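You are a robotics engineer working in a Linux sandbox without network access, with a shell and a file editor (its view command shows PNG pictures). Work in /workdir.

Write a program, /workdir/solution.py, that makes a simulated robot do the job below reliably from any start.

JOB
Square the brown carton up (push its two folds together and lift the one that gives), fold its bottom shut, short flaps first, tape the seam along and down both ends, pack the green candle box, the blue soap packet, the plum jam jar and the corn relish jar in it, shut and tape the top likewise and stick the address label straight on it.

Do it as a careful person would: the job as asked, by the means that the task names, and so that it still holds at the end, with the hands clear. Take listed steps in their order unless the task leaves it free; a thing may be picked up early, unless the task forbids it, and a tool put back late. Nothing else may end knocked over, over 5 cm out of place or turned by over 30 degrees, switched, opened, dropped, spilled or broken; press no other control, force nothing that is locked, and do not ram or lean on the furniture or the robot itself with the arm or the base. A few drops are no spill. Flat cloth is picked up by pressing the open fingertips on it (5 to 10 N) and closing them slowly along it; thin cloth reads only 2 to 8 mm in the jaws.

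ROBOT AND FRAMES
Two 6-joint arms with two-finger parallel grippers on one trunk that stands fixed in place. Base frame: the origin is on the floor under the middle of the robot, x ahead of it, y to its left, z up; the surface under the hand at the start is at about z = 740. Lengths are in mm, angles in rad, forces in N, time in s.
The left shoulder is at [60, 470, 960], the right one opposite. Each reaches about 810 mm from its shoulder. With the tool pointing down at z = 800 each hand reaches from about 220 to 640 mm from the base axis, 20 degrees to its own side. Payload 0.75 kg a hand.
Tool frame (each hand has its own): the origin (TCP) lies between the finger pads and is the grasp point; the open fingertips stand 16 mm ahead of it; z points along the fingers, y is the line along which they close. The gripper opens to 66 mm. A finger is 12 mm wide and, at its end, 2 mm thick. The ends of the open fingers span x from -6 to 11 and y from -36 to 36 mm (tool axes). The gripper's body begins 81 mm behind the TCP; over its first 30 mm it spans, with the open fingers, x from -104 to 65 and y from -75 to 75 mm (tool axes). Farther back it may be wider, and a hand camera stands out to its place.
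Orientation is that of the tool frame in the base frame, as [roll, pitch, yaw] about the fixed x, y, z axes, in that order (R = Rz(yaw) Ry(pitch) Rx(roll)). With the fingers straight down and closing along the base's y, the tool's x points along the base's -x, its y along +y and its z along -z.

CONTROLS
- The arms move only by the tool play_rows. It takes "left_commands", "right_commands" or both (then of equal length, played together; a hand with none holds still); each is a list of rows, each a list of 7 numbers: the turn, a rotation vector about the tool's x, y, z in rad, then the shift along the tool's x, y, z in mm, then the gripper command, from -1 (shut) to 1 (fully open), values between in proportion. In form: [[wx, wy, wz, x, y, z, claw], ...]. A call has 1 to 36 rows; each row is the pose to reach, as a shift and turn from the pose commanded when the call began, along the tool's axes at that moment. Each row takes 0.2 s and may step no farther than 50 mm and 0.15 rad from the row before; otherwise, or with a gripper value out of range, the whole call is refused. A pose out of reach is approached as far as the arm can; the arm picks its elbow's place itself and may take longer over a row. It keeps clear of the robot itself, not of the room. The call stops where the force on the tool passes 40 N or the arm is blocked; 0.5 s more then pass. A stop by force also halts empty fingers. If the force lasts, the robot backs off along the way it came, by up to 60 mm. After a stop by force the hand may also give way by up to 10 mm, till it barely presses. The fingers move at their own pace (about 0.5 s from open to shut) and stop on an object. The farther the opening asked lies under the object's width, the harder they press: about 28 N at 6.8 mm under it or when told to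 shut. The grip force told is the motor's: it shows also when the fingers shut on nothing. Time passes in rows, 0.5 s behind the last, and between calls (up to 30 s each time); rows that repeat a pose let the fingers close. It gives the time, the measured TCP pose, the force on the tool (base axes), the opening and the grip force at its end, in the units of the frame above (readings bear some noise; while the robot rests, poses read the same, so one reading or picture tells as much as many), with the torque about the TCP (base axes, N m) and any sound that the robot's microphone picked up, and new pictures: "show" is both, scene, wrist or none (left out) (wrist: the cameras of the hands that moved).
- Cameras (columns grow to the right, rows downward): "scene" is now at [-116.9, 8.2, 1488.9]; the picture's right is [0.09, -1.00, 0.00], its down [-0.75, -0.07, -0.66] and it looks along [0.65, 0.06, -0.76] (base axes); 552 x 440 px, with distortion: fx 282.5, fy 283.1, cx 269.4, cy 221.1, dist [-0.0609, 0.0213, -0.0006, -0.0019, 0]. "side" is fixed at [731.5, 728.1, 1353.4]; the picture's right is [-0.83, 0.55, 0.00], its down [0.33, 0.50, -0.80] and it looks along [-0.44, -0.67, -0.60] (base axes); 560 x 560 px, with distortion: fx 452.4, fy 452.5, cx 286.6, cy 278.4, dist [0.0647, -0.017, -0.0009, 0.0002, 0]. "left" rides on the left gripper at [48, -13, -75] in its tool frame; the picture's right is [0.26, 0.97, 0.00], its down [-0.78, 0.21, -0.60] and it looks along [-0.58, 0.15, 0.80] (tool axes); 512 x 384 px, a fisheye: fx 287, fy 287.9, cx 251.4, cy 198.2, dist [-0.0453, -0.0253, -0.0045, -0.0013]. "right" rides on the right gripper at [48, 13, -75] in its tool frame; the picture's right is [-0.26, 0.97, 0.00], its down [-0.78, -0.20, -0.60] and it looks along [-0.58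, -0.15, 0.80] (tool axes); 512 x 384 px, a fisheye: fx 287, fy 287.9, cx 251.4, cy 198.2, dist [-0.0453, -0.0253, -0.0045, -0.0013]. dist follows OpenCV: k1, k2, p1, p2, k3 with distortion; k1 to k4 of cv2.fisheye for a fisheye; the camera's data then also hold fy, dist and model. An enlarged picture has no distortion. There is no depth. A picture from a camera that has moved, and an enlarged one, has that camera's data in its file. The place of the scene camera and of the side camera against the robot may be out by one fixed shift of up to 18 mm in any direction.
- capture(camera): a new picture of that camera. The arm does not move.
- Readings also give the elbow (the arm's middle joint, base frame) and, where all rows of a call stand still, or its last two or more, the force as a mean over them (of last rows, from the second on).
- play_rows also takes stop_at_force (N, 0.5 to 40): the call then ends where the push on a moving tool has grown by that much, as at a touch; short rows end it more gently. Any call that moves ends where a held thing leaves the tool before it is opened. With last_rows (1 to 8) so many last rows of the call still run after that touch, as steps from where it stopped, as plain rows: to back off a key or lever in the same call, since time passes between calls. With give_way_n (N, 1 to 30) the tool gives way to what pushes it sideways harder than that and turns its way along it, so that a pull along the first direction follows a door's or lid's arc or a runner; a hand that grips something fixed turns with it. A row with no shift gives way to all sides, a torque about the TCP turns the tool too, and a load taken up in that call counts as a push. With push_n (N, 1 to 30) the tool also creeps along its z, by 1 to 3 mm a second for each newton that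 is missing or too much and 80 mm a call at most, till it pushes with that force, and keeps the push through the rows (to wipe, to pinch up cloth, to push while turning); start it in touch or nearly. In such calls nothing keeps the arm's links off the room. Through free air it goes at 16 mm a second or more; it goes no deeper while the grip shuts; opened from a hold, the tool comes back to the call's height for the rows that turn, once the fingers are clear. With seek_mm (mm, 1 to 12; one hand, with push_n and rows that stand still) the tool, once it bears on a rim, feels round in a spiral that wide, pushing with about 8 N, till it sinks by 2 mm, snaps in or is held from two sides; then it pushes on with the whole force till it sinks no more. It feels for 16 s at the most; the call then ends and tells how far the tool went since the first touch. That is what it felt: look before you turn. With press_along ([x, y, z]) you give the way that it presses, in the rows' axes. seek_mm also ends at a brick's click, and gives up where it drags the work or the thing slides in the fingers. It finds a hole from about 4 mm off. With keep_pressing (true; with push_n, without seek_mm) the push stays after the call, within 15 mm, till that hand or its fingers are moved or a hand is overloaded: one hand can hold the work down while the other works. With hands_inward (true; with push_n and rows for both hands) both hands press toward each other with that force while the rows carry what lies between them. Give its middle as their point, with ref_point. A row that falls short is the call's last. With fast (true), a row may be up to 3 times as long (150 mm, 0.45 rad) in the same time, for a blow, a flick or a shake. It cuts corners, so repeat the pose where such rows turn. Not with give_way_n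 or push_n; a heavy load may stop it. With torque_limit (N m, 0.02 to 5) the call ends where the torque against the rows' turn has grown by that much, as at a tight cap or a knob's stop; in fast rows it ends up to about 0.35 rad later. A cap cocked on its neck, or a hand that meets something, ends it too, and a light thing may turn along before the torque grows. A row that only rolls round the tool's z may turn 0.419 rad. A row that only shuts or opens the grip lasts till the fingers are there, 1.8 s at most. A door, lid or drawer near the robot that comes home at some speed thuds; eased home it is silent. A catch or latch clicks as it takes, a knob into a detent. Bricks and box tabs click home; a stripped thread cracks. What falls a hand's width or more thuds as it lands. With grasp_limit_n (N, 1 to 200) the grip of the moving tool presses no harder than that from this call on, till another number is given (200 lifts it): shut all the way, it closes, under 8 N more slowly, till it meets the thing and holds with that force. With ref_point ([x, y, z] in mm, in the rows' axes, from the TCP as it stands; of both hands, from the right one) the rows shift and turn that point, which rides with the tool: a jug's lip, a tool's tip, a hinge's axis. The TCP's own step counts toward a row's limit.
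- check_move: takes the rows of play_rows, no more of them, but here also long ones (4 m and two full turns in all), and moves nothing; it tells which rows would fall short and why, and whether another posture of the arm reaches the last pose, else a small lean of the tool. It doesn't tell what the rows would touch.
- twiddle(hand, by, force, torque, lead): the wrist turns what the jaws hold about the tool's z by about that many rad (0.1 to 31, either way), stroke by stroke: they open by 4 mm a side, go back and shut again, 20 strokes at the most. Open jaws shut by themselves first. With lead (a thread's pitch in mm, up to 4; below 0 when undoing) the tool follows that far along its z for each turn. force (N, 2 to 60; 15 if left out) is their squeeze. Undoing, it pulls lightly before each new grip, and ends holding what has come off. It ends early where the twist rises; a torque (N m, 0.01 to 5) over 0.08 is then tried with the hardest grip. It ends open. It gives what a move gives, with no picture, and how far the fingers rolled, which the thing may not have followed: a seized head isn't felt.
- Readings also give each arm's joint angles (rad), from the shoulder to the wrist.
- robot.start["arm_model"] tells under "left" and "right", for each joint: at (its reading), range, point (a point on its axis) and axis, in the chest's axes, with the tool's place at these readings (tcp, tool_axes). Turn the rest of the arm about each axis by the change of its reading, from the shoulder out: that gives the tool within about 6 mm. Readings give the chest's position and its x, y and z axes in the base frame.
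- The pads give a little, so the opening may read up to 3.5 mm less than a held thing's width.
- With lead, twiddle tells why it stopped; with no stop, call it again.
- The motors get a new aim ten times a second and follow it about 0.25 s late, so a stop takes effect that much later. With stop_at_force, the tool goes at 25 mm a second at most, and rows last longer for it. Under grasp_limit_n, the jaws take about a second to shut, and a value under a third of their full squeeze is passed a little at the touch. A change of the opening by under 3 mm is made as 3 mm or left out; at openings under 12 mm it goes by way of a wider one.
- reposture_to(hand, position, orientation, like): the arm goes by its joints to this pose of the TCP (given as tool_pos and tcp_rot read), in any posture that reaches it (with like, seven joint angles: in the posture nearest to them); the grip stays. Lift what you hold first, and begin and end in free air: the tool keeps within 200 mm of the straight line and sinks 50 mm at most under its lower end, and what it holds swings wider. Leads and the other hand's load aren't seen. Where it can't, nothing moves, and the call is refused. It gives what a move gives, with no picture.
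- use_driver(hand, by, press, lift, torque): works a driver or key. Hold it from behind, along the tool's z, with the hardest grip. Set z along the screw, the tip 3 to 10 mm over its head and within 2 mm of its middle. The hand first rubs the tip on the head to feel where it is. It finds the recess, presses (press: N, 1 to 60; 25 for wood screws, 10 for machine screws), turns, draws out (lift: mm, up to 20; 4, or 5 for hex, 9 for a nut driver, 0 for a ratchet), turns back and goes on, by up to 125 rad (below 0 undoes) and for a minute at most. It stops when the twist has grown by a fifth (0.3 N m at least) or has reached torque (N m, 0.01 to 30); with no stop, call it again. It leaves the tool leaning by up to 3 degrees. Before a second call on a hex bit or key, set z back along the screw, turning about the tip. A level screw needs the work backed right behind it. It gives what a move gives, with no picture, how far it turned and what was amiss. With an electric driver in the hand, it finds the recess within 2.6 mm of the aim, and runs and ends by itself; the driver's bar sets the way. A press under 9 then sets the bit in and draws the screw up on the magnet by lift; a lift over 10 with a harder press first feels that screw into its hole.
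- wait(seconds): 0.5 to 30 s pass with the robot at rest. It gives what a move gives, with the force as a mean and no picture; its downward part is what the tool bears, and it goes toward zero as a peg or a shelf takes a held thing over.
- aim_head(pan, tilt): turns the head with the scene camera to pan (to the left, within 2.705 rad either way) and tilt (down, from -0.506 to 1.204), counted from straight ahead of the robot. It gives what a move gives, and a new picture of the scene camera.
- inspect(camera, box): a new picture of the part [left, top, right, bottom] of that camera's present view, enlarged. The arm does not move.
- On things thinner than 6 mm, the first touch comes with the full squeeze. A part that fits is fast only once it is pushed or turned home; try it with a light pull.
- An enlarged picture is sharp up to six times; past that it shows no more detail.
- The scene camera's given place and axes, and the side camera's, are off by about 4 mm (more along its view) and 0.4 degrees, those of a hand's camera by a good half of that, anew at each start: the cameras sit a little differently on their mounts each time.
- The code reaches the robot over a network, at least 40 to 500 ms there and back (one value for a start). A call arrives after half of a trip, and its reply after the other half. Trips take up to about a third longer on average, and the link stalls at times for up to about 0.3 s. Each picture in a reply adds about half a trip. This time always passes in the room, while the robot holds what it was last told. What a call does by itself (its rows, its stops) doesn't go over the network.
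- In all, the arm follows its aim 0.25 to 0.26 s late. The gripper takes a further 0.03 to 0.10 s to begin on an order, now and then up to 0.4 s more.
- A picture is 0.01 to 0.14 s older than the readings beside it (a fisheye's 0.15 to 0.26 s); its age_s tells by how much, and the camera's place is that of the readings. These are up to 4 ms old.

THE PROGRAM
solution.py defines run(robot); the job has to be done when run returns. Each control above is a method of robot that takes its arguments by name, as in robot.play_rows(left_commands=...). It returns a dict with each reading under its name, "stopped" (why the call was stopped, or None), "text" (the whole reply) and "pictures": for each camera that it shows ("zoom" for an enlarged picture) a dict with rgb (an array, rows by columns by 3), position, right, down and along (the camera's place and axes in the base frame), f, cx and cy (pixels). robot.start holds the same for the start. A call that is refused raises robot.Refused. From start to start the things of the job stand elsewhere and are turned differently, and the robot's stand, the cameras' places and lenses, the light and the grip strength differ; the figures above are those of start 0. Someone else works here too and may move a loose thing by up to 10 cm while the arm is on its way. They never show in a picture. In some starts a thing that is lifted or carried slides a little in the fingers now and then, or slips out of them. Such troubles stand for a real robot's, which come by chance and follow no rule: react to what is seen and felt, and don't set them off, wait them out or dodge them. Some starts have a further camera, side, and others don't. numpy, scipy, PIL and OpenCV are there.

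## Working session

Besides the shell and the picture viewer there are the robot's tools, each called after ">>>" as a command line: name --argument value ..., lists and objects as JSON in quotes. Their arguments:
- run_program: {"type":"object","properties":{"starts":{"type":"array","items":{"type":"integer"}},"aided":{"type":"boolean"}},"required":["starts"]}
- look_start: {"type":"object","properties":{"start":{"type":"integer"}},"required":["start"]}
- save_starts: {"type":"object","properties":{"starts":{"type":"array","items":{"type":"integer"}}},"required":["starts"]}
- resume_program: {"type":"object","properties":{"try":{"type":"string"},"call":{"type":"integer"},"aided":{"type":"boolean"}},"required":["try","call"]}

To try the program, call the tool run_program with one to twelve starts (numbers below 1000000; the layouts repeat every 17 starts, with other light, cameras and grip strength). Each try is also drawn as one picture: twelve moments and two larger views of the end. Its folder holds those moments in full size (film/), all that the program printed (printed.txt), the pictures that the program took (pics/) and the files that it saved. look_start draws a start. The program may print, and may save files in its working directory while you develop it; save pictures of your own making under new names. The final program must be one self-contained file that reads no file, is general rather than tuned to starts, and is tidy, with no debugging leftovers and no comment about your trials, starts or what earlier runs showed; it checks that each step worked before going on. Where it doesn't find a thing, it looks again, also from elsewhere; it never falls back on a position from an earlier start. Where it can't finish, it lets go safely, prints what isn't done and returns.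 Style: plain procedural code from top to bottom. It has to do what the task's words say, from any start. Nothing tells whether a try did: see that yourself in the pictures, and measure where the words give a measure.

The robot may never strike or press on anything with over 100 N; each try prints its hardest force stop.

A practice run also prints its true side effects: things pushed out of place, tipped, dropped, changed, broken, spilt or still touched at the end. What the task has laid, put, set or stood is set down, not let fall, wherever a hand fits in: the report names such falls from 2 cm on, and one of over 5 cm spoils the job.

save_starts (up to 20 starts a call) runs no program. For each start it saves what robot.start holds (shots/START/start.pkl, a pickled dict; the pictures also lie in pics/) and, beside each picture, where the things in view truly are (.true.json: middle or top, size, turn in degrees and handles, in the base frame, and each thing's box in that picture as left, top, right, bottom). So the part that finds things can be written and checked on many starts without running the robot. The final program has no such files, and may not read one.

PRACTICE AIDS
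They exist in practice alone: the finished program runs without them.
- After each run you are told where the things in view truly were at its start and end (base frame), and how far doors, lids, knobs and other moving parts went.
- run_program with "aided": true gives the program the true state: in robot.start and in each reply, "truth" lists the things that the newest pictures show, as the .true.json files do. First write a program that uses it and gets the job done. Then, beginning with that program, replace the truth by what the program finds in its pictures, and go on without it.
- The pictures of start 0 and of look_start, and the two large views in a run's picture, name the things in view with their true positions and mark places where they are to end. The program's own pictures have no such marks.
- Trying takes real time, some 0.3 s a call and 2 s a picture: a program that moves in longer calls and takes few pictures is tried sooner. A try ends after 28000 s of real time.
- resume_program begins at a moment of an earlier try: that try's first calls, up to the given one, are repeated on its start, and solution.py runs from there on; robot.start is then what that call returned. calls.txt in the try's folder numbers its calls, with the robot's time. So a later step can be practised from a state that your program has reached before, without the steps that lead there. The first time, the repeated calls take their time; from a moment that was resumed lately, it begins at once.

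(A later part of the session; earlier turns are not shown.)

```bash
cd /workdir && cat work1.py
```

```text
# ------------------------------------------------- squaring and standing up

STATION_YAW = 35.0


def left_fold(wall, share):
    """Where the left fold is; once the carton is half open, it comes that share of the way to the right one."""
    box = WORLD['box']
    come = share * SHORT * np.diff(np.interp([box['wall'], wall], [48, 88], [0, 1]))[0]
    return box['middle'] + ((LONG + SHORT * cosd(box['wall'])) / 2 - come) * box['u']


def left_fold_keys(walls, share, swing, tilt, offset):
    """The edge of the shut left fingertips is at the left fold, which stays on the table."""
    u, n = box_axes()
    keys = []
    for wall in walls:
        point = left_fold(wall, share) + u + offset * n + np.interp(wall, [40, 52, 88], [5, 8.5, 11]) * Z
        R = turn(u, -tilt) @ turn(Z, swing) @ leaning(-u, max(19, wall - 56))
        keys.append((point - R @ [11, 0, 16], R, 0))
    return keys


def right_fold_keys(walls, share, offset, flip):
    """The outer right fingertip sits in the groove of the right fold and leads it along its arc.

    From square on, the inner fingertip presses on top and the outer one lies behind the wall.
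    """
    u, n = box_axes()

    def key(wall, radius, inward, up, lean, opening, finger):
        along = inward - LONG - 1 - radius * cosd(wall)
        point = left_fold(wall, share) + along * u + offset * n + (4.5 + radius * sind(wall) + up) * Z
        return tips_at(point, axes(u * sind(lean) - Z * cosd(lean), flip * u), opening, finger * flip)

    keys = []
    for wall in walls:
        if wall <= 88:
            keys.append(key(wall, SHORT - np.interp(wall, [30, 80], [0, 6]), 0, 0,
                            np.interp(wall, [20, 60], [15, 12]), 54, -1))
        elif wall <= 91:
            keys.append(key(88, SHORT, 55, -3, 25 * (wall == 91), 54 if wall == 89 else OPEN, 1))
        else:
            keys.append(key(wall, SHORT, 55 - 28 * np.tan(np.radians(wall - 90)), -3, 25, OPEN, 1))
    return keys


def fold_path(hand, walls, way):
    """From above the table beside the fold, then along its arc."""
    keys = (left_fold_keys if hand == 'left' else right_fold_keys)(np.maximum(walls, WORLD['box']['wall']), *way)
    out = 12 * SIDE[hand] * box_axes()[0]
    return [shifted(keys[0], out + 50 * Z), shifted(keys[0], out + 8 * Z), *keys,
            shifted(keys[-1], out + 10 * Z), shifted(keys[-1], 2 * out + 45 * Z)]


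def fold_ways():
    """How each hand is best turned to its fold, and how the two share the way."""
    def best(hand, ways, walls):
        return ways[choose(hand, [fold_path(hand, walls, way) for way in ways])[0]]

    walls = [2, 8, 30, 60, 88, 91, 128]
    offset = best('right', [(0.4, offset, flip) for offset in (0, 20, -20, 35) for flip in (1, -1)], walls)[1]
    left = best('left', [(share, swing, tilt, across) for swing in (0, -20, 20) for tilt in (0, 20, 35)
                         for share in (0.8, 0.4, 0) for across in (0, 35, -25) if abs(across - offset) < 50],
                [2, 30, 55, 70, 88])
    return {'left': left, 'right': best('right', [(left[0], offset, flip) for flip in (1, -1)], walls)}


def press_folds(force):
    for hand in HANDS:
        ARM[hand]['force'] = -force * SIDE[hand] * WORLD['box']['u']


def span():
    return np.linalg.norm(pose('left')[0] - pose('right')[0])


def leave_folds():
    u = WORLD['box']['u']
    ease(*HANDS)
    play({h: [shifted(aim(h), 14 * SIDE[h] * u + up * Z) for up in (4, 50)] for h in HANDS}, step=12)
    look_at_carton()


def free_carton():
    """Two fingertips slide the flat carton out from under the robot's stand and away from the feeder."""
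    def options():
        keys = [tips_at(WORLD['box']['middle'] - a * u + 10 * Z, leaning(heading(yaw), 0, flip), 50)
                for a in (70, 110, 30) for yaw in (50, 90, 10) for flip in (-1, 1)]
        return [[shifted(k, 50 * Z), shifted(k, 9 * Z), k, shifted(k, way), shifted(k, way + 50 * Z)] for k in keys]

    for _ in range(4):
        u, n = box_axes()
        ahead = 205 - WORLD['box']['middle'][0] + (LONG + SHORT) / 2 * abs(u[0]) + (HIGH / 2 + FLAP) * abs(n[0])
        low = [shifted(key, -10 * Z) for key in fold_path('right', [2, 8, 30], fold_ways()['right'])]
        aside = 18 - room_along('right', low, 'feeder')
        if max(ahead, aside) < 10:
            return
        way = (ahead > 0) * (ahead + 10) * X + (aside > 0) * (aside + 20) * u
        log('   option: drag', way)
        keys = approach({'right': options}, look_at_carton)['right']
        move('right', keys[1], step=20)
        feel({'right': -Z}, 30)
        bear('right', 11)
        nudge('right', way, step=7)
        note('dragged')
        ease('right')
        move('right', keys[-1])
        set_box(middle=WORLD['box']['middle'] + way)
        look_at_carton()


def lift_fold(ways, walls, height):
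    """The left fingertips stand on the table; the right one pushes the carton against them and lifts.

    If the carton opens, this returns each hand's keys for the angles in walls, put right by what was felt.
    """
    keys = approach({h: lambda h=h: [fold_path(h, walls[h], ways[h])] for h in HANDS}, look_at_carton)
    u = WORLD['box']['u']
    play({h: k[1:2] for h, k in keys.items()}, step=20)
    if not feel({h: -Z for h in HANDS}, 39):
        raise Trouble('the hands do not feel the table')
    level = pose('right')[0][2] + height
    log('touch', *[(pose(h)[0] - keys[h][2][0])[2].round(1) for h in HANDS])
    if (pose('right')[0] - keys['right'][2][0])[2] > -1:
        WORLD['blocks']['feeder'][1][:] += 10
        raise Trouble('the right hand has met something above the table')
    for along in (0, 7, 7):
        nudge('right', along * u + np.clip(level - pose('right')[0][2], -2, 2 if along else height) * Z, step=5)
    if not feel({'right': u}, 36):
        return None
    for force in (10, 20):
        press_folds(force)
        play({h: [aim(h)] for h in HANDS})
    note(f"squeezed at {pose('right')[0][2] - level + height:.1f}")
    keys = {h: [shifted(key, aim(h)[0] - k[2][0]) for key in k[2:]] for h, k in keys.items()}
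    before = span()
    move('right', *keys['right'][1:3], step=8)
    press_folds(13)
    play({'left': [aim('left')], 'right': keys['right'][3:7]}, step=12)
    note(f'lifted {span() - before:.1f}'); peek()
    if -26 < span() - before < -6 and lag('left', Z) > -5 and (push('right', u) > 4 or DRY):
        return keys
    ease(*HANDS)
    play({'left': [aim('left')], 'right': keys['right'][5::-1]}, step=12)
    return None


def catch_fold(ways, walls):
    """Take both folds of a carton that has sunk back half way."""
    keys = approach({h: lambda h=h: [fold_path(h, walls[h], ways[h])] for h in HANDS}, look_at_carton)
    play({h: k[1:2] for h, k in keys.items()}, step=20)
    feel({'left': -Z}, 39)
    keys['left'] = [shifted(key, (pose('left')[0] - keys['left'][2][0] + 4) * Z) for key in keys['left']]
    play({h: k[2:3] for h, k in keys.items()}, step=6)
    press_folds(8)
    play({h: k[2:9] for h, k in keys.items()}, step=12)
    return {h: k[2:] for h, k in keys.items()}


def square_up():
    """Push the folds together and lift the right one; bend the walls past square to set them."""
    rise = [2, *range(8, 89, 4)]
    walls = {'left': rise, 'right': [*rise, 89, 90, 90, 91, *range(92, 129, 4), *range(124, 99, -4)]}
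    for height in (9, 10.5, 7.5, 12, 6, 9):
        ways = fold_ways()
        keys = lift_fold(ways, walls, height) if WORLD['box']['wall'] < 8 else catch_fold(ways, walls)
        if keys:
            break
        leave_folds()
    else:
        raise Trouble('no fold gives')
    square, u = len(rise), WORLD['box']['u']
    for force, first, last in ((10, 7, 12), (6, 12, 17), (3, 17, square)):
        press_folds(force)
        play({h: k[first:last] for h, k in keys.items()}, step=14)
        note('arc')
    ease('right')
    move('right', keys['right'][square], step=8, bend=4)
    bear('right', 9)
    move('right', *keys['right'][square + 1:square + 6], step=8, bend=4)
    bear('right', 14)
    note('caged'); peek()
    set_box(middle=left_fold(88, ways['left'][0]) - (LONG / 2 - 12 + SHORT / 2 * cosd(112)) * u, wall=112)
    ease('left')
    move('left', *keys['left'][-2:])
    park('left')
    for first in (square + 6, square + 10):
        move('right', *keys['right'][first:first + 4], step=12)
        bear('right', 12)
        note('bent'); peek()
    move('right', *keys['right'][square + 14:-2], step=12)
    look_at_carton(walls=(0, -20, 20, -45, -70))
    if WORLD['box']['wall'] < 80:
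        raise Trouble('the carton did not open')


def upper_wall():
    """The middle of the lying carton's upper wall."""
    box = WORLD['box']
    return (box['middle'] - SHORT / 2 * cosd(box['wall']) * box['u']
            + (SHORT * sind(box['wall']) + 1.5 * CARD) * Z)


def carrying_keys(slant, offset, delay, flip):
    """Pinch the upper bottom flap, then carry the carton, bottom up, to the station."""
    u, n = box_axes()
    start, goal = upper_wall(), WORLD['station']

    def key(wall, M, bent, opening):
        flap, normal = M @ [0, cosd(bent), sind(bent)], M @ [0, -sind(bent), cosd(bent)]
        point = wall + M @ [offset, HIGH / 2, 0] + (FLAP - 17) * flap
        return point, axes(M[:, 0] * sind(slant) - flap * cosd(slant), flip * normal), opening

    lying = np.c_[u, n, Z]
    pinch = key(start, lying, 22, OPEN)
    keys = [shifted(pinch, -55 * pinch[1][:, 2] - 20 * Z), shifted(pinch, -10 * Z), shifted(pinch, 0, 0)]
    for t, height in ((0, 125), (0.05, 175), (0.15, 190), (0.3, 200), (0.5, 200), (0.75, 190), (1, 170), (1, 132)):
        M = turn(Z, (STATION_YAW - yaw_of(u)) * t**delay) @ turn(u, 90 * t) @ lying
        middle = (start + (goal - start) * t) * [1, 1, 0] + (TABLE + height) * Z
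        keys.append(key(middle + M @ [-20 * t, 0, SHORT / 2], M, np.interp(t, [0.5, 1], [22, 3]), 0))
    return keys + [shifted(keys[-1], 0, OPEN), shifted(keys[-1], -55 * keys[-1][1][:, 2], OPEN)]


def stand_up():
    """The left hand keeps the carton open while the right one takes it and stands it up."""
    def holding():
        point = upper_wall() + 55 * WORLD['box']['u']
        keys = [tips_at(point, slanting(azimuth, lean, flip), 0) for azimuth in (180, 210, 240)
                for lean in (25, 40) for flip in (1, -1)]
        return [[shifted(k, 45 * Z), shifted(k, -3 * Z), shifted(k, 60 * Z)] for k in keys]

    held = approach({'left': holding}, look_at_carton, ('carton',))['left']
    ARM['left']['force'] = -5 * Z
    move('left', held[1], step=12)
    note('left holds')
    ease('right')
    nudge('right', 45 * Z - 15 * WORLD['box']['u'], step=12)
    look_at_carton(walls=(0, -25, -60))
    if WORLD['box']['wall'] > 125:
        nudge('left', SHORT * (sind(122) - sind(WORLD['box']['wall'])) * Z, step=6)
        look_at_carton(walls=(0, -25, -60))
    if WORLD['box']['wall'] < 75:
        raise Trouble('the carton fell shut again')
    turned = max(0, yaw_of(WORLD['box']['u']) - 97)
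    ways = [(slant - turned, offset, delay, flip) for slant in (35, 45, 25) for offset in (0, -35)
            for delay in (1, 0.5, 2) for flip in (1, -1)]
    keys = approach({'right': lambda: [carrying_keys(*way) for way in ways]}, look_at_carton)['right']
    move('right', keys[1], step=15)
    move('right', keys[2], keys[2], keys[2], step=5)
    note('pinched')
    if not 1 < gap('right') < 7:
        raise Trouble('the flap is not between the fingers')
    ease('left')
    move('left', held[2], step=20)
    park('left')
    WORLD['doubts'].append({'state': 'standing', 'middle': WORLD['station'], 'u': heading(STATION_YAW), 'wall': 82})
    move('right', *keys[3:-3], step=22)
    if gap('right') < 1:
        raise Trouble('the carton slipped out of the fingers')
    move('right', keys[-3], step=8); peek(); note('down')
    jaws('right', OPEN)
    move('right', keys[-1], step=15)
    set_box(**WORLD['doubts'][-1])
    look_at_carton(walls=(0, -15, 12))


def open_carton():
    if WORLD['box']['state'] == 'lying':
        WORLD['doubts'] = [{'state': 'lying', 'u': WORLD['box']['u'], 'wall': wall} for wall in (2.2, 25, 45, 115)]
        clear_goods()
        if WORLD['box']['wall'] < 8:
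            free_carton()
            clear_goods()
        if WORLD['box']['wall'] < 84:
            square_up()
        stand_up()


# --------------------------------------------------------- folding the flaps

def front_wall():
    """The middle of the front wall's upper crease, also while the carton is askew."""
    wall = WORLD['box']['wall']
    return at((SHORT / 2 + 2) * cosd(wall), (SHORT / 2 + 2) * sind(wall), 0)


def draw_into_place(yaw):
    """Pinch the front flap from above and draw the carton to the station."""
    def keys(tilt, lean, flip):
        def key(crease, u, opening, tilt):
            R = turn(u, -tilt) @ axes(-Z * cosd(lean) - u * sind(lean), flip * np.cross(Z, u))
            return tips_at(crease + 40 * u + tilt / 2 * np.cross(Z, u) + 61 * Z, R, opening)

        place = WORLD['station'] + (SHORT / 2 + 2) * heading(yaw + 90) + (at(0, 0, -1)[2] - TABLE) * Z
        pinch = key(front_wall(), WORLD['box']['u'], OPEN, tilt)
        return [shifted(pinch, 50 * Z), pinch, shifted(pinch, 0, 0), key(place, heading(yaw), 0, 0)]

    way = approach({'left': lambda: [keys(tilt, lean, flip) for tilt in (0, 15) for lean in (0, 10, 20)
                                     for flip in (1, -1)]}, look_at_carton)['left']
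    move('left', way[1], step=15)
    jaws('left', 0)
    if not 1 < gap('left') < 7:
        raise Trouble('the front flap is not between the fingers')
    move('left', way[3], step=12)
    set_box(middle=WORLD['station'] - SHORT / 2 * cosd(WORLD['box']['wall']) * heading(yaw), u=heading(yaw))


def release_flap():
    jaws('left', OPEN)
    nudge('left', 60 * Z)


def turn_for_taping():
    """Turn the carton so far that the left arm can bear the gun at the far end, and its handle passes the leaflet."""
    for yaw in range(34 if WORLD['box']['state'] == 'standing' else 42, 49, 2):
        handle = WORLD['station'] + np.outer([330, 380, 435], heading(yaw)) + (at(0, 0, -10)[2] - TABLE) * Z
        if distance_to_block(handle, WORLD['blocks']['leaflet']).min() > 42:
            break
    log('   option: yaw', yaw)
    for slack in (13, 18, 24):
        lack = yaw + 1.5 - yaw_of(WORLD['box']['u'])
        if abs(lack) < 3.5 and np.linalg.norm(WORLD['box']['middle'] - WORLD['station']) < slack:
            return
        draw_into_place(yaw + 1.5 + np.clip(lack / 2, -2, 3))
        release_flap()
        look_at_carton()


def squaring_keys(lean):
    """Push the near flap beside the pinched wall: the carton comes square and the flap folds in."""
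    u, n = box_axes()

    def key(wall, inward, height, opening, across):
        back = -u * cosd(wall) - n * sind(wall)
        out = np.cross(back, Z)
        point = front_wall() - (LONG / 2 + 2) * u + across * back + (2 - inward) * out + (height - 2) * Z
        return tips_at(point, leaning(-out, lean, -1), opening)

    wall = min(WORLD['box']['wall'], 90)
    steps = ((0, 66, 3, 60, 53), (15, 66, 5, 60, 53), (30, 64, 6, 54, 56), (45, 60, 6, 44, 61),
             (60, 56, 5, 28, 68), (75, 52, 4, 16, 78), (90, 48, 2, 0, 80), (105, 46, 0, 0, 80))
    return [key(wall - 8, -25, 64, 60, 53), key(wall, 0, 64, 60, 53)] + [
        key(90, r * sind(fold) + more, r * cosd(fold), opening, across)
        for fold, r, more, opening, across in steps]


def creasing_keys(end, first, last, roll, flip):
    """Astride an end wall, one finger folds the short flap in and squeezes it against the wall.

    Bent that far, the flap springs back only to level.
    """
    u, n = box_axes()
    R = axes(-(Z * cosd(roll) + n * sind(roll)) * cosd(24) - end * u * sind(24), flip * end * u)
    steps = ((0, 66, 66), (25, 62, 66), (45, 56, 66), (70, 50, 66), (90, 48, 66), (110, 48, 66),
             (125, 47, 58), (140, 44, 44), (155, 40, 26), (165, 38, 15), (170, 38, 8))
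    keys = [tips_at(on_short_flap(end, 0, r, fold), R, opening, -flip)
            for fold, r, opening in steps if first <= fold <= last]
    way_out = [k for k in keys[:0:-1]] + [shifted(keys[1], 55 * Z - 15 * end * u)]
    return [shifted(keys[0], 20 * end * u + 8 * Z)] + keys + way_out


def crease(hand, end, first, last=170):
    keys = approach({hand: lambda: [creasing_keys(end, first, last, roll, flip)
                                    for roll in (0, 10, 20, 30, -10) for flip in (1, -1)]},
                    look_at_carton)[hand]
    half = len(keys) // 2 + 1
    move(hand, *keys[1:half], step=6)
    note('creased')
    move(hand, *keys[half:], step=10)


def fold_bottom_short_flaps():
    draw_into_place(STATION_YAW)
    for _ in range(3):
        look_at_carton(walls=(0, -15, 15))
        keys = approach({'right': lambda: [squaring_keys(lean) for lean in (55, 50)]}, look_at_carton)['right']
        move('right', *keys[1:], step=6)
        settle('right')
        set_box(middle=WORLD['station'], wall=88, folds=[0, 0, 0, 95])
        look_at_carton()
        if abs(WORLD['box']['wall'] - 90) < 7:
            break
        move('right', *keys[::-1], step=12)
        set_box(folds=[0, 0, 0, 15])
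    else:
        raise Trouble('the carton does not come square')
    R = aim('right')[1]
    move('right', tips_at(on_short_flap(-1, 0, 48, 80), R, 0), tips_at(on_short_flap(-1, 0, 52, 50), R, 10),
         tips_at(at(-128, 0, 48), R, 40), tips_at(at(-140, 0, 10), R, 56), tips_at(at(-136, 0, -22), R, 56),
         tips_at(at(-127, 0, -22), R, 56), step=14)
    release_flap()
    set_box(folds=[0, 0, 0, 50])
    crease('left', 1, 0)
    set_box(folds=[0, 92, 0, 50])
    withdraw('right', 30)
    crease('right', -1, 25)
    set_box(folds=[0, 92, 0, 92])
    look_at_carton()


def long_flap_keys(side, a, first, R):
    keys = [tips_at(on_long_flap(side, a, 60, fold), R, 0) for fold in range(first, 91, 15)]
    return [shifted(keys[0], (25 - first) * side * box_axes()[1]), *keys, shifted(keys[-1], -5 * Z)]


def front_flap_options(first):
    return [long_flap_keys(1, 88, first, slanting(azimuth, lean, flip))
            for azimuth in (-90, -110) for lean in (40, 46) for flip in (1, -1)]


def back_flap_keys(first):
    """The shut fingers fold the back flap; in five more keys one of them reaches over the seam."""
    R = slanting(40, 43, 1)
    point, raised = on_long_flap(-1, 80, 60, 90) - 6 * Z, turn(turn(Z, 40) @ box_axes()[0], 12) @ R
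    return [*long_flap_keys(-1, 80, first, R), *[tips_at(point, raised, w, 1) for w in (0, 22, 44, OPEN)],
            tips_at(point - 4 * Z, R, OPEN, 1)]


def hold_seam(keys):
    """The right hand takes over both long flaps, which frees the left one."""
    set_box(folds=[88, 92, 88, 92])
    WORLD['doubts'] = [{'folds': [50, 92, back, 92]} for back in (50, -40)]
    note('folded'); peek()
    move('right', *keys, step=7, bend=4)
    bear('right', 9)
    note('holding')
    n = box_axes()[1]
    move('left', shifted(aim('left'), 20 * n + 40 * Z), shifted(aim('left'), 100 * n + 100 * Z))
    if likeliest(look_at_carton(), [{}, *WORLD['doubts']]) or lag('right', -Z) > 32:
        raise Trouble('the long flaps are not held shut')


def fold_long_flaps():
    first = -45 if min(WORLD['box']['folds']) < 0 else 0
    keys = approach({'left': lambda: front_flap_options(first), 'right': lambda: [back_flap_keys(first)]}, look_at_carton)
    play({'left': keys['left'][1:], 'right': keys['right'][1:-5]}, step=7)
    hold_seam(keys['right'][-5:])
```

```bash
cd /workdir && cat work5.py model.py && cat mk.py final.py tmp/ed.py tmp/lg.sh
```

```text
# ------------------------------------------------------------ the whole job

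def set_down():
    """Put what the left hand holds back where it was taken."""
    if not WORLD['held'] or gap('left') < 12:
        return
    name, keys = WORLD['held']
    if name in GOODS:
        nudge('left', max(0, keys[1][0][2] + 200 - aim('left')[0][2]) * Z)
        travel('left', choose('left', [keys[:2]])[1], 0)
        move('left', shifted(keys[1], Z, 0), step=12)
        let_go(keys[1][2])
    else:
        (a, b, c), (u, n) = where(pose('left')[0] + pose('left')[1] @ WORLD['hold'][0]), box_axes()
        nudge('left', (c < 3 and abs(a) > 110) * np.sign(a) * max(0, 150 - abs(a)) * u)
        nudge('left', (a > 130) * max(0, 130 - b) * n)
        nudge('left', max(0, 50 - c) * Z)
        put_gun_back()
    set_thing(name, [*WORLD['things'][name][0][:2], WORLD['things'][name][1]])


def give_up_load():
    """What cannot be put back is lowered until something bears it."""
    if WORLD['held']:
        name, WORLD['held'], ARM['left']['load'] = WORLD['held'][0], None, None
        set_thing(name, [*WORLD['things'][name][0][:2], WORLD['things'][name][1]])
        if gap('left') > 12:
            feel({'left': -Z}, 400, 5)


def back_off(hand):
    if aim(hand)[2] == 0 and gap(hand) > 1:
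        jaws(hand, min(OPEN, gap(hand) + 25))
    withdraw(hand, 30, step=10)
    nudge(hand, 50 * Z, step=15)


def stand_back():
    """After a mishap, stop pressing, let go and take the hands clear, as far as that can be done."""
    ease(*HANDS)
    for act, *arguments in ((back_off, 'right'), *[(set_down,)] * 3, (give_up_load,), (back_off, 'left'),
                            (park, 'right'), (park, 'left')):
        try:
            act(*arguments)
        except Trouble as trouble:
            print(trouble)


def look_again():
    """Find the carton, in any of the states that a mishap may have left it in, and the loose things."""
    yaws = range(-45, 46, 15)
    set_box(**likeliest(zoom(WORLD['blocks']['carton'][0], 400), [{}, *WORLD['doubts']], yaws))
    look_at_carton(yaws, reach=200)
    look_at_goods()


def attempt(step, *arguments):
    """Each step can be begun again from what the cameras show."""
    WORLD['doubts'] = []
    for mishaps in range(4):
        try:
            if mishaps and 'station' in WORLD:
                look_again()
            return step(*arguments)
        except (Trouble, LINK['robot'].Refused) as trouble:
            print(f'{step.__name__}: {trouble}'); log_trouble(trouble)
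            stand_back()
    raise Trouble('given up')


def seal():
    """Shut the long flaps and tape them, unless that is done; then look at the tape."""
    if WORLD['taped'] != WORLD['box']['state']:
        if WORLD['box']['folds'][0] < 0:
            shut_top()
        else:
            fold_long_flaps()
        tape_seam()
    if not seam_taped():
        WORLD['taped'] = None
        raise Trouble('the tape does not cover the seam and both ends')
    look_at_goods()


def turn_top_up():
    if WORLD['box']['state'] == 'standing':
        clear_goods()
        if yaw_of(WORLD['box']['u']) > 39:
            turn_back()
        turn_over()


JOB = {'finding the things': [(survey,), (calibrate,)],
       'squaring the carton up': [(open_carton,)],
       'shutting and taping the bottom': [(fold_bottom_short_flaps,), (turn_for_taping,), (seal,)],
       'turning the carton over': [(turn_top_up,), (turn_for_taping,), (spread_flaps,)],
       **{f'packing the {name}': [(pack, name)] for name in PLACES},
       'shutting and taping the top': [(seal,)],
       'sticking the label on': [(lay_label,), (press_label,)]}


def run(robot):
    connect(robot)
    WORLD.update(blocks={}, things={}, held=None, taped=None)
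    for done, steps in enumerate(JOB.values()):
        try:
            for step in steps:
                attempt(*step)
        except Trouble:
            print('Not done:', ', '.join(list(JOB)[done:]))
            return
    print('The carton is packed, taped and labelled.')


# --------------------------------------------------------------- the carton
# Carton axes: u runs along the long walls (away from the right arm), n across them
# (toward the left arm). A point (a, b, c) is counted from the middle of the upper opening.

LONG, SHORT, HIGH, FLAP, CARD = 240.0, 170.0, 101.0, 85.0, 3.5
RIM = {'standing': TABLE + FLAP + HIGH + 1, 'upright': TABLE + HIGH + 2}
GOODS = {'green candle box': (100, 40, 40), 'blue soap packet': (70, 45, 30),
         'plum jam jar': (52, 52, 67), 'corn relish jar': (52, 52, 67)}


def box_axes():
    u = WORLD['box']['u']
    return u, np.cross(Z, u)


def set_box(**changes):
    """Note how the carton is: its state, its middle on the table, u and the walls' angle."""
    box = WORLD.setdefault('box', {})
    box.update(changes)
    box['middle'] = np.r_[box['middle'][:2], TABLE]
    u, n = box_axes()
    length = LONG + SHORT * abs(cosd(box['wall'])) + 2 * CARD
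    width = SHORT * sind(box['wall']) + 2 * CARD
    if box['state'] == 'lying':
        size = np.array([length, HIGH + 2 * FLAP, width])
    else:
        folds = np.array(box['folds'])
        size = np.array([length, width - 2 * FLAP * min(0, *sind(folds)),
                         RIM[box['state']] - TABLE + FLAP * max(0, *cosd(folds))])
    WORLD['blocks']['carton'] = block(box['middle'] + Z * size[2] / 2, size, np.c_[u, n, Z])


def at(a, b, c):
    u, n = box_axes()
    return WORLD['box']['middle'] + a * u + b * n + (RIM[WORLD['box']['state']] - TABLE + c) * Z


def where(point):
    return np.array([*box_axes(), Z]) @ (point - at(0, 0, 0))


def on_long_flap(side, a, r, fold):
    """A point on a long flap's outer face, r from its crease; side=1 is the left arm's side."""
    return at(a, side * (SHORT / 2 + 1 - r * sind(fold) + 2 * cosd(fold)),
              r * cosd(fold) + 2 * sind(fold))


def on_short_flap(end, b, r, fold):
    """A point on a short flap's outer face, r from its crease; end=1 is the far end."""
    return at(end * (LONG / 2 - r * sind(fold) + 2 * cosd(fold)), b,
              r * cosd(fold) + 2 * sind(fold) - 4)


def slanting(azimuth, lean, flip):
    """Fingers down, their tips leaning the way that is turned from u toward n by azimuth."""
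    return leaning(turn(Z, azimuth) @ WORLD['box']['u'], lean, flip)
"""mk.py FIRST LAST [TRY_FOLDER] : solution.py for the stages FIRST..LAST (resumed at FIRST from that try)"""
import sys,pickle,base64,glob,re,os
ALL=[l.strip() for l in open('stages.txt') if l.strip()]
def source(extra=''):
    return ''.join(open(f).read() for f in ['core.py','model.py','sight.py','look1.py']+sorted(glob.glob('work?.py'))+['dev.py'])+(open('exp.py').read() if os.path.exists('exp.py') else '')+extra
if __name__=='__main__':
    a,b=sys.argv[1:3]; stages=ALL[ALL.index(a):ALL.index(b)+1] if b in ALL else b.split(";")
    extra=f'\nSTAGES={stages!r}\n'
    if len(sys.argv)>3:
        d=glob.glob(f'runs/{int(sys.argv[3]):03d}_start'+(sys.argv[4] if len(sys.argv)>4 else '*'))[0]; marks=[l for l in open(d+'/log.txt') if '=====' in l]
        line=[l for l in marks if l.split('===== ')[1].strip()==a] or [marks[-1]]
        call=int(line[0][1:].split()[0]); f=open(d+'/state.pkl','rb')
        while True:
            s=pickle.load(f)
            if s[0]==call: break
        extra+=f'CALLS={call}\nSAVED={base64.b64encode(s[1])!r}\n'; print('resume',os.path.basename(d),'call',call,line[0].strip())
    open('solution.py','w').write(source(extra))
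"""final.py : writes final_solution.py (and with 'go', solution.py) without the development code"""
import re,glob,ast,sys,builtins
src=''.join(open(f).read() for f in ['core.py','model.py','sight.py','look1.py']+sorted(glob.glob('work?.py')))
DEV={'log','note','peek','check','log_trouble','saw_carton','saw_thing','saw_held','see_roller','see_goods','see_label'}
isdev=lambda n:isinstance(n,ast.Expr) and isinstance(n.value,ast.Call) and getattr(n.value.func,'id',0) in DEV
lines=src.split('\n'); cuts=[]
for n in ast.walk(ast.parse(src)):
    if isinstance(n,ast.If) and not n.orelse and all(map(isdev,n.body)): cuts.append(n)
for n in ast.walk(ast.parse(src)):
    if isdev(n) and not any(c.lineno<=n.lineno<=c.end_lineno for c in cuts if isinstance(c,ast.If)): cuts.append(n)
for n in sorted(cuts,key=lambda n:(-n.lineno,-n.col_offset)):
    a,b=lines[n.lineno-1][:n.col_offset],lines[n.end_lineno-1][n.end_col_offset:]
    new=a.rstrip('; ')+b if a.strip() else a+b.lstrip('; ')
    lines[n.lineno-1:n.end_lineno]=[new] if new.strip() else []
s='\n'.join(lines)
for a,b in ((" and (push('right', u) > 4 or DRY)"," and push('right', u) > 4"),(" or (DRY and way > 36)",""),(" or DRY",""),(" and not DRY",""),(" 'rgb': rgb,","")): s=s.replace(a,b)
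T=ast.parse(s)
stored={n.id for n in ast.walk(T) if isinstance(n,ast.Name) and not isinstance(n.ctx,ast.Load)}|{n.name for n in ast.walk(T) if isinstance(n,(ast.FunctionDef,ast.ClassDef,ast.ExceptHandler))}|{n.arg for n in ast.walk(T) if isinstance(n,ast.arg)}|{'np','cv2','Rotation'}|set(dir(builtins))
used={n.id for n in ast.walk(T) if isinstance(n,ast.Name) and isinstance(n.ctx,ast.Load)}
print('undefined',used-stored); print('unused',{n for n in stored-used-set(dir(builtins)) if n and n!='_'})
print('long',[i+1 for i,l in enumerate(s.split('\n')) if len(l)>124],'lines',s.count('\n'),'semicolons',[i+1 for i,l in enumerate(s.split('\n')) if '); ' in l and '"""' not in l])
open('final_solution.py','w').write(s)
if 'go' in sys.argv: open('solution.py','w').write(s)
def edit(f,*pairs):
    """edit(file, old, new, ...); old may be (start, end) markers"""
    s=open(f).read()
    for a,b in zip(pairs[::2],pairs[1::2]):
        if isinstance(a,tuple):
            i=s.index(a[0]); j=s.index(a[1],i) if a[1] else len(s); s=s[:i]+b+s[j:]
        else:
            assert s.count(a)==1,(f,a,s.count(a)); s=s.replace(a,b)
    open(f,'w').write(s)
#!/bin/bash
# lg.sh RUN START [FROM_STAGE] [WIDTH]
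f=$(ls -d /workdir/runs/$(printf %03d $1)_start$2*|head -1)/log.txt
sed -n "/===== ${3:-survey}/,\$p" $f | grep -v option | sed 's/np.float64//g; s/array//g; s/  */ /g; s/\[ /[/g; s/ [a-z][a-z]f=-\?0\b//g; s/z=\[740.0, 74[34].0\]//' | cut -c1-${4:-170}
```

```bash
cd /workdir && cat dev.py && bash tmp/lg.sh 97 76 open_carton 230 | head -40
```

```text
# ================= development harness (never in the final program) =================
import pickle, base64, traceback
np.set_printoptions(precision=1, suppress=True, linewidth=200)
DRY = globals().get('DRY', False)
def wrap(degrees, period=360):
    return (degrees + period / 2) % period - period / 2


def log(*a):
    if DRY:
        if 'option' in str(a[0]): print(*a)
    else:
        with open('log.txt', 'a') as f: print(f"[{LINK.get('calls',0)} {LINK['reply']['time']}]", *a, file=f)
def save_state():
    if DRY: return
    with open('state.pkl', 'ab') as f: pickle.dump((LINK['calls'], pickle.dumps((ARM, {**WORLD, 'casts': CASTS}, ERRORS))), f)
class Counting:
    def __init__(s, robot): s._r = robot
    def __getattr__(s, n):
        f = getattr(s._r, n)
        if n in ('start', 'Refused'): return f
        def call(**kw):
            r = f(**kw); LINK['calls'] += 1
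            if r.get('pictures'): LINK['last_truth'] = r.get('truth', [])
            x = [l[:170] for l in r['text'].split('\n') if l.startswith(('stopped', 'heard')) or any(w in l for w in ('leant', 'out of reach', 'short', 'block', 'hot', 'overload'))]
            if x: log('!!', x)
            if n == 'play_rows' and not DRY:
                with open('forces.pkl', 'ab') as g: pickle.dump((LINK['calls'], {h: (ARM[h]['command'], r[h + '_joint angles'], r[h + '_tool_pos'], r[h + '_tcp_rot'], r[h + '_contact_force'], r[h + '_wrist_torque']) for h in HANDS}), g)
            if r.get('pictures') and not DRY:
                with open('truth.pkl', 'ab') as g: pickle.dump((LINK['calls'], LINK.get('stage'), r.get('truth', []), {h: (joints(h), gap(h), reading(h)) for h in HANDS}, {**WORLD.get('box', {}), 'errors': dict(ERRORS), 'hold': WORLD.get('hold'), 'things': dict(WORLD.get('things', {}))}), g)
            return r
        return call
def note(tag):
    if DRY: return
    log(tag, *[f"{h[0]}: e={pose(h)[0]-aim(h)[0]} F={np.array(LINK['reply'][h+'_contact_force']).round()} gap={gap(h):.0f}" for h in HANDS])
_choose = choose
def choose(hand, options, skip=('carton', 'arm'), held=False):
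    i, q = _choose(hand, options, skip, held); keys = options[i]; Q = trace(hand, keys, q)
    c = clearances(hand, Q, max(k[2] for k in keys), skip); c = {n: round(v.min()) for n, v in c.items() if v.min() < (5 if DRY else 15) and (n != 'table' or (LINK['stage'] == 'turn_over' and v.min() < -3)) and (n!='stand' or v.min()<-12)}
    m = min(map(joint_margin, Q)); b = np.abs(Q[:, 4]).min()
    e = Q[:,2].min()-CRANK
    if DRY and not globals().get('VERBOSE'):
        w = {**{n.split()[-2 if ' ' in n else 0]: v for n, v in c.items() if v < 0}, **({'m': round(m, 2)} if m < 0.08 else {}), **({'q4': round(b, 2)} if b < 0.12 else {}), **({'el': round(e, 2)} if e < 0.25 else {})}
        LINK.setdefault('warn', {})[LINK['stage'] + ':' + hand[0] + (str(len(WORLD['blocks'])) + '+' * (ARM[hand]['load'] is not None) if 'pack' in LINK['stage'] else '')] = ','.join(f'{k}={v}' for k, v in w.items())
    else: log(f"   {LINK.get('stage')} {hand} option {i}/{len(options)} margin {m:.2f} q4 {b:.2f} elbow {e:.2f}", c)
    return i, q
def true_carton():
    T = {t['name']: t for t in LINK.get('last_truth', [])}
    if 'brown carton' not in T: return None
    t = T['brown carton']; state = WORLD['box']['state']
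    s = ' '.join(''.join(w[0] for w in n.split()[2:]) + f"={v['now']:.0f}" for n, v in sorted(T.items()) if n.startswith('brown carton') and 'flap' in n and abs(v['now']) > 1.5 and (state != 'upright' or 'top' in n or abs(v['now'] - 90) > 3))
    ws = [abs(k - T['brown carton ' + w + ' wall']['now']) for w, k in (('left', 0), ('right', 0), ('back', 180)) if 'brown carton ' + w + ' wall' in T]
    wall = ws[0] if ws else WORLD['box']['wall']; u = -heading(t['yaw']); c = np.array(t['centre'])
    if state == 'upright': u, wall = -u, 180 - wall
    m = c - 85 * cosd(wall) * u if t['tilt'] < 45 else c - 86.7 * (u * cosd(wall) + np.cross(Z, u) * sind(wall))
    return m, u, wall, (f"tilt={t['tilt']} z={t['foot_top_z'][0]:.0f} " if t['tilt'] not in (0, 90) or round(t['foot_top_z'][0]) not in (740, 741, 742, 825, 826) else '') + s
def saw_carton(x, match):
    t = true_carton()
    log(f"look {x[:2].round()} yaw {x[3]:.0f} wall {x[4]:.0f} m {match:.2f}", *(['err', np.r_[x[:2] - t[0][:2], wrap(x[3] - yaw_of(t[1])), x[4] - t[2]].round(), t[3]] if t else []))
def saw_thing(name, x, match):
    t = {t['name']: t for t in LINK.get('last_truth', [])}.get(name)
    log(f"   saw {name.split()[-2:][0]} {x.round()} m {match:.2f}", *(['err', np.r_[x[:2] - t['centre'][:2], 0 if 'jar' in name else wrap(x[2] - t['yaw'], 180)].round()] if t else []))
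def saw_held(x, match, held):
    t = {t['name']: t for t in LINK.get('last_truth', [])}.get('red tape gun'); p, R = pose('left'); P = lambda v: p + R @ (x[:3] + held @ (v - GRIP)); M = np.array([*box_axes(), Z])
    if t: ec, eh = M @ (P(np.zeros(3)) - t['centre']), M @ (P(np.array([-93.3, -17.2, 0])) - t['handles'][0])
    log(f'   held {x.round()} m {match:.2f} roller', where(P(ROLLER)).round(), *(['err c', ec.round(), 'h', eh.round()] if t else []))
def side_zoom(P, half):
    pic = WORLD.get('side')
    if pic is None: return zoom(P, half)
    c = project(pic, P); w = half * pic['f'] / np.linalg.norm(P - pic['position'])
    try: LINK['robot'].inspect(camera='side', box=[int(max(0, c[0] - w)), int(max(0, c[1] - w)), int(min(559, c[0] + w)), int(min(559, c[1] + w))])
    except LINK['robot'].Refused: LINK['calls'] += 0
def peek(side=False):
    if DRY: return
    (side_zoom if side else zoom)(WORLD['blocks']['carton'][0], 290); t = true_carton()
    if t: log(f'   true {t[0][:2].round()} yaw {yaw_of(t[1]):.0f} wall {t[2]:.0f}', t[3])
def run(robot):
    LINK['calls'] = globals().get('CALLS', 0); connect(Counting(robot)); WORLD.update(blocks={}, things={}, held=None, taped=None, doubts=[])
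    if not DRY and 'side' in robot.start.get('pictures', {}): WORLD['side'] = {k: v for k, v in develop(robot.start, 'side').items() if k in ('position', 'f', 'middle', 'axes')}
    if 'SAVED' in globals():
        a, w, e = pickle.loads(base64.b64decode(SAVED)); ARM.update(a); WORLD.update(w); ERRORS.update(e); CASTS.update(w.get('casts', {}))
    for stage in STAGES:
        LINK['stage'] = stage
        if not DRY: log('=====', stage); save_state()
        try: eval(stage) if '(' in stage else attempt(*eval(stage.rstrip('2') + ','))
        except Trouble as e:
            print('TROUBLE in', stage, e, [f.name+':'+str(f.lineno) for f in traceback.extract_tb(e.__traceback__)[2:]]); log('TROUBLE', e); return finish()
    if not DRY: log('===== end'); save_state(); print('done', LINK['reply']['time']); finish()
def log_trouble(e):
    t = ' '.join(f.name + ':' + str(f.lineno) for f in traceback.extract_tb(e.__traceback__)[1:]); log('TROUBLE', e, t)
    if DRY: print(t)
def _staged(name):
    f = globals()[name]
    def g(*a):
        LINK['stage'] = name
        if not DRY: log('=====', name + '()' + ' ' * (WORLD['box']['state'] == 'upright' and name not in ('shut_top', 'turn_over')) + '#' * (WORLD['box']['state'] == 'upright' and name not in ('shut_top', 'turn_over'))); save_state()
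        return f(*a)
    globals()[name] = g
for _n in 'free_carton square_up stand_up fold_long_flaps shut_top take_gun tape_near_end tape_along tape_far_end put_gun_back turn_back turn_over'.split(): _staged(_n)
def finish():
    if not DRY and 'carton' in WORLD['blocks']: log('END'); peek(); peek(True)
def check(hand, keys):
    Q = trace(hand, [aim(hand), *keys], ARM[hand]['q'])
    if Q is None: return
    c = clearances(hand, Q, 22, ('carton',)); c = {n: round(v.min()) for n, v in c.items() if v.min() < 10 and (n != 'stand' or v.min() < -12)}
    m = min(map(joint_margin, Q)); b = np.abs(Q[:, 4]).min()
    if min([0,*[v + 12 * (n in ('stand', 'arm')) - 10 * (n == 'leaflet') for n, v in c.items()]]) < -6 or m < 0.1 or b < 0.15 or Q[:,2].min()-CRANK < 0.35: log(f"   {LINK.get('stage')} option: check {where(keys[-1][0]+keys[-1][1]@WORLD['hold'][0]).round()} margin {m:.2f} q4 {b:.2f} elbow {Q[:,2].min()-CRANK:.2f}", c)
def see_roller(P=None):
    if not DRY: (zoom if P is not None and where(P)[0] < 0 else side_zoom)(pose('left')[0] + pose('left')[1] @ WORLD['hold'][0] if P is None else P, 130)
DRY_WIDTH = {'take_gun': 22}
def see_goods():
    if DRY: return
    for t in LINK['robot'].capture(camera='left').get('truth', []):
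        if t['name'] in GOODS and t['name'] not in WORLD['blocks']: log('   in', t['name'], where(np.array(t['centre'])).round(), round(wrap(t['yaw'] - yaw_of(WORLD['box']['u']), 180)), t['tilt'])
def see_label(tag):
    if DRY: return
    note(tag); (side_zoom if tag in ('end', 'up 40', 'up 10') else zoom)(pose('right')[0] if tag != 'end' else at(0, 0, 0), 130); t = {t['name']: t for t in LINK['last_truth']}.get('address label')
    if t: log('   label', where(np.array(t['centre'])).round(), round(t['yaw'] - yaw_of(WORLD['box']['u'])), t['tilt'], t['foot_top_z'])
[47 96.0] ===== open_carton
[50 103.9] saw relish [398. 210. 0.] m 0.69 err [-0. 4. 0.]
[59 120.4] ===== free_carton()
[59 120.4] ===== square_up()
[63 137.0] look [477. -105.] yaw 112 wall 2 m 0.89 err [-1. 5. -0. 0.] 
[75 147.5] touch -2.2 -9.7
[88 159.1] squeezed at 9.2 l: e=[3.1 -0.4 1.6] F=[-8. 22. 1.] gap=0 r: e=[-2.2 0.2 -0.2] F=[10. -20. -1.] gap=58
[90 162.2] lifted -10.6 l: e=[3.6 -0.9 2.1] F=[-4. 12. -1.] gap=0 r: e=[-2.2 3.4 10.6] F=[1. -11. 2.] gap=56
[91 162.2] true [472. -81.] yaw 110 wall 33 tilt=1 z=740 
[92 163.9] arc l: e=[3. -1.8 -0.5] F=[2. 2. -5.] gap=0 r: e=[-3.8 7.8 13. ] F=[2. -5. 1.] gap=55
[93 165.8] arc l: e=[0.5 -3.3 2.3] F=[-4. 8. -0.] gap=0 r: e=[-4.2 4.6 8.4] F=[-0. -2. -1.] gap=55
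[94 167.4] arc l: e=[1.2 -0.6 -1.2] F=[-4. 4. 1.] gap=0 r: e=[-1.2 -0. 5.8] F=[2. -1. -2.] gap=54
[98 173.6] caged l: e=[2.6 -0.8 -1.2] F=[-5. 9. 4.] gap=0 r: e=[3.1 -3.3 32.1] F=[-2. -4. 15.] gap=65
[99 173.6] true [495. -140.] yaw 109 wall 94 
[105 186.4] bent l: e=[1. 1.8 -0.5] F=[4. 1. 2.] gap=0 r: e=[-4. 0.2 -5.7] F=[3. 1. 14.] gap=65
[106 186.4] true [489. -153.] yaw 111 wall 135 
[107 186.4] !! ['stopped in row 4 (right hand): the force on the tool passed its limit at 44 N (the readings are from after the stop); the commanded pose is now the measured one']
[107 188.2] TROUBLE stopped in row 4 (right hand): the force on the tool passed its limit at 44 N (the readings are from after the stop); the commanded pose is now the measured one open_carton:1379 g:2369 square_up:1292 move:282 p
[114 199.9] marks [5551. 3879. 5910. 7290. 5535.]
[115 199.9] look [562. -358.] yaw 124 wall 51 m 0.16 err [62. -16. 19. -32.] tilt=20 z=766 fbf=3
[116 199.9] look [560. -372.] yaw 96 wall 67 m 0.58 err [59. -30. -9. -16.] tilt=20 z=766 fbf=3
[117 199.9] saw tape [656. 311. -82.] m 0.71
[117 199.9] saw candle [498. 335. -96.] m 0.67 err [-1. 6. -4.]
[117 199.9] saw soap [514. 210. -122.] m 0.56 err [1. 7. -3.]
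[117 199.9] saw jam [379. 318. 0.] m 0.54 err [-3. 4. 0.]
[117 199.9] saw relish [391. 417. 0.] m 0.72 err [-4. 3. 0.]
[117 199.9] ===== square_up()
[117 199.9] TROUBLE the left hand cannot reach [541. -192. 811.] open_carton:1379 g:2369 square_up:1269 fold_ways:1166 best:1162 choose:2310 choose:456
[124 209.9] marks [8589. 4534. 6702. 7600. 6491.]
[125 209.9] look [556. -372.] yaw 96 wall 69 m 0.39 err [55. -29. -9. -15.] tilt=20 z=766 fbf=3
[126 209.9] look [560. -373.] yaw 96 wall 67 m 0.43 err [60. -30. -9. -16.] tilt=20 z=766 fbf=3
[127 209.9] look [557. -372.] yaw 96 wall 69 m 0.46 err [57. -29. -9. -15.] tilt=20 z=766 fbf=3
[127 209.9] TROUBLE the carton is not to be seen look_again:2211 look_at_carton:1002
[134 220.0] marks [8626. 4284. 6670. 7671. 6571.]
[135 220.0] look [559. -373.] yaw 96 wall 68 m 0.41 err [59. -30. -9. -16.] tilt=20 z=766 fbf=3
[136 220.0] look [559. -372.] yaw 96 wall 68 m 0.43 err [59. -30. -9. -16.] tilt=20 z=766 fbf=3
[137 220.0] look [555. -372.] yaw 96 wall 69 m 0.45 err [55. -29. -9. -15.] tilt=20 z=766 fbf=3
[137 220.0] TROUBLE the carton is not to be seen look_again:2211 look_at_carton:1002
[143 230.0] TROUBLE given up
[143 230.0] END
```

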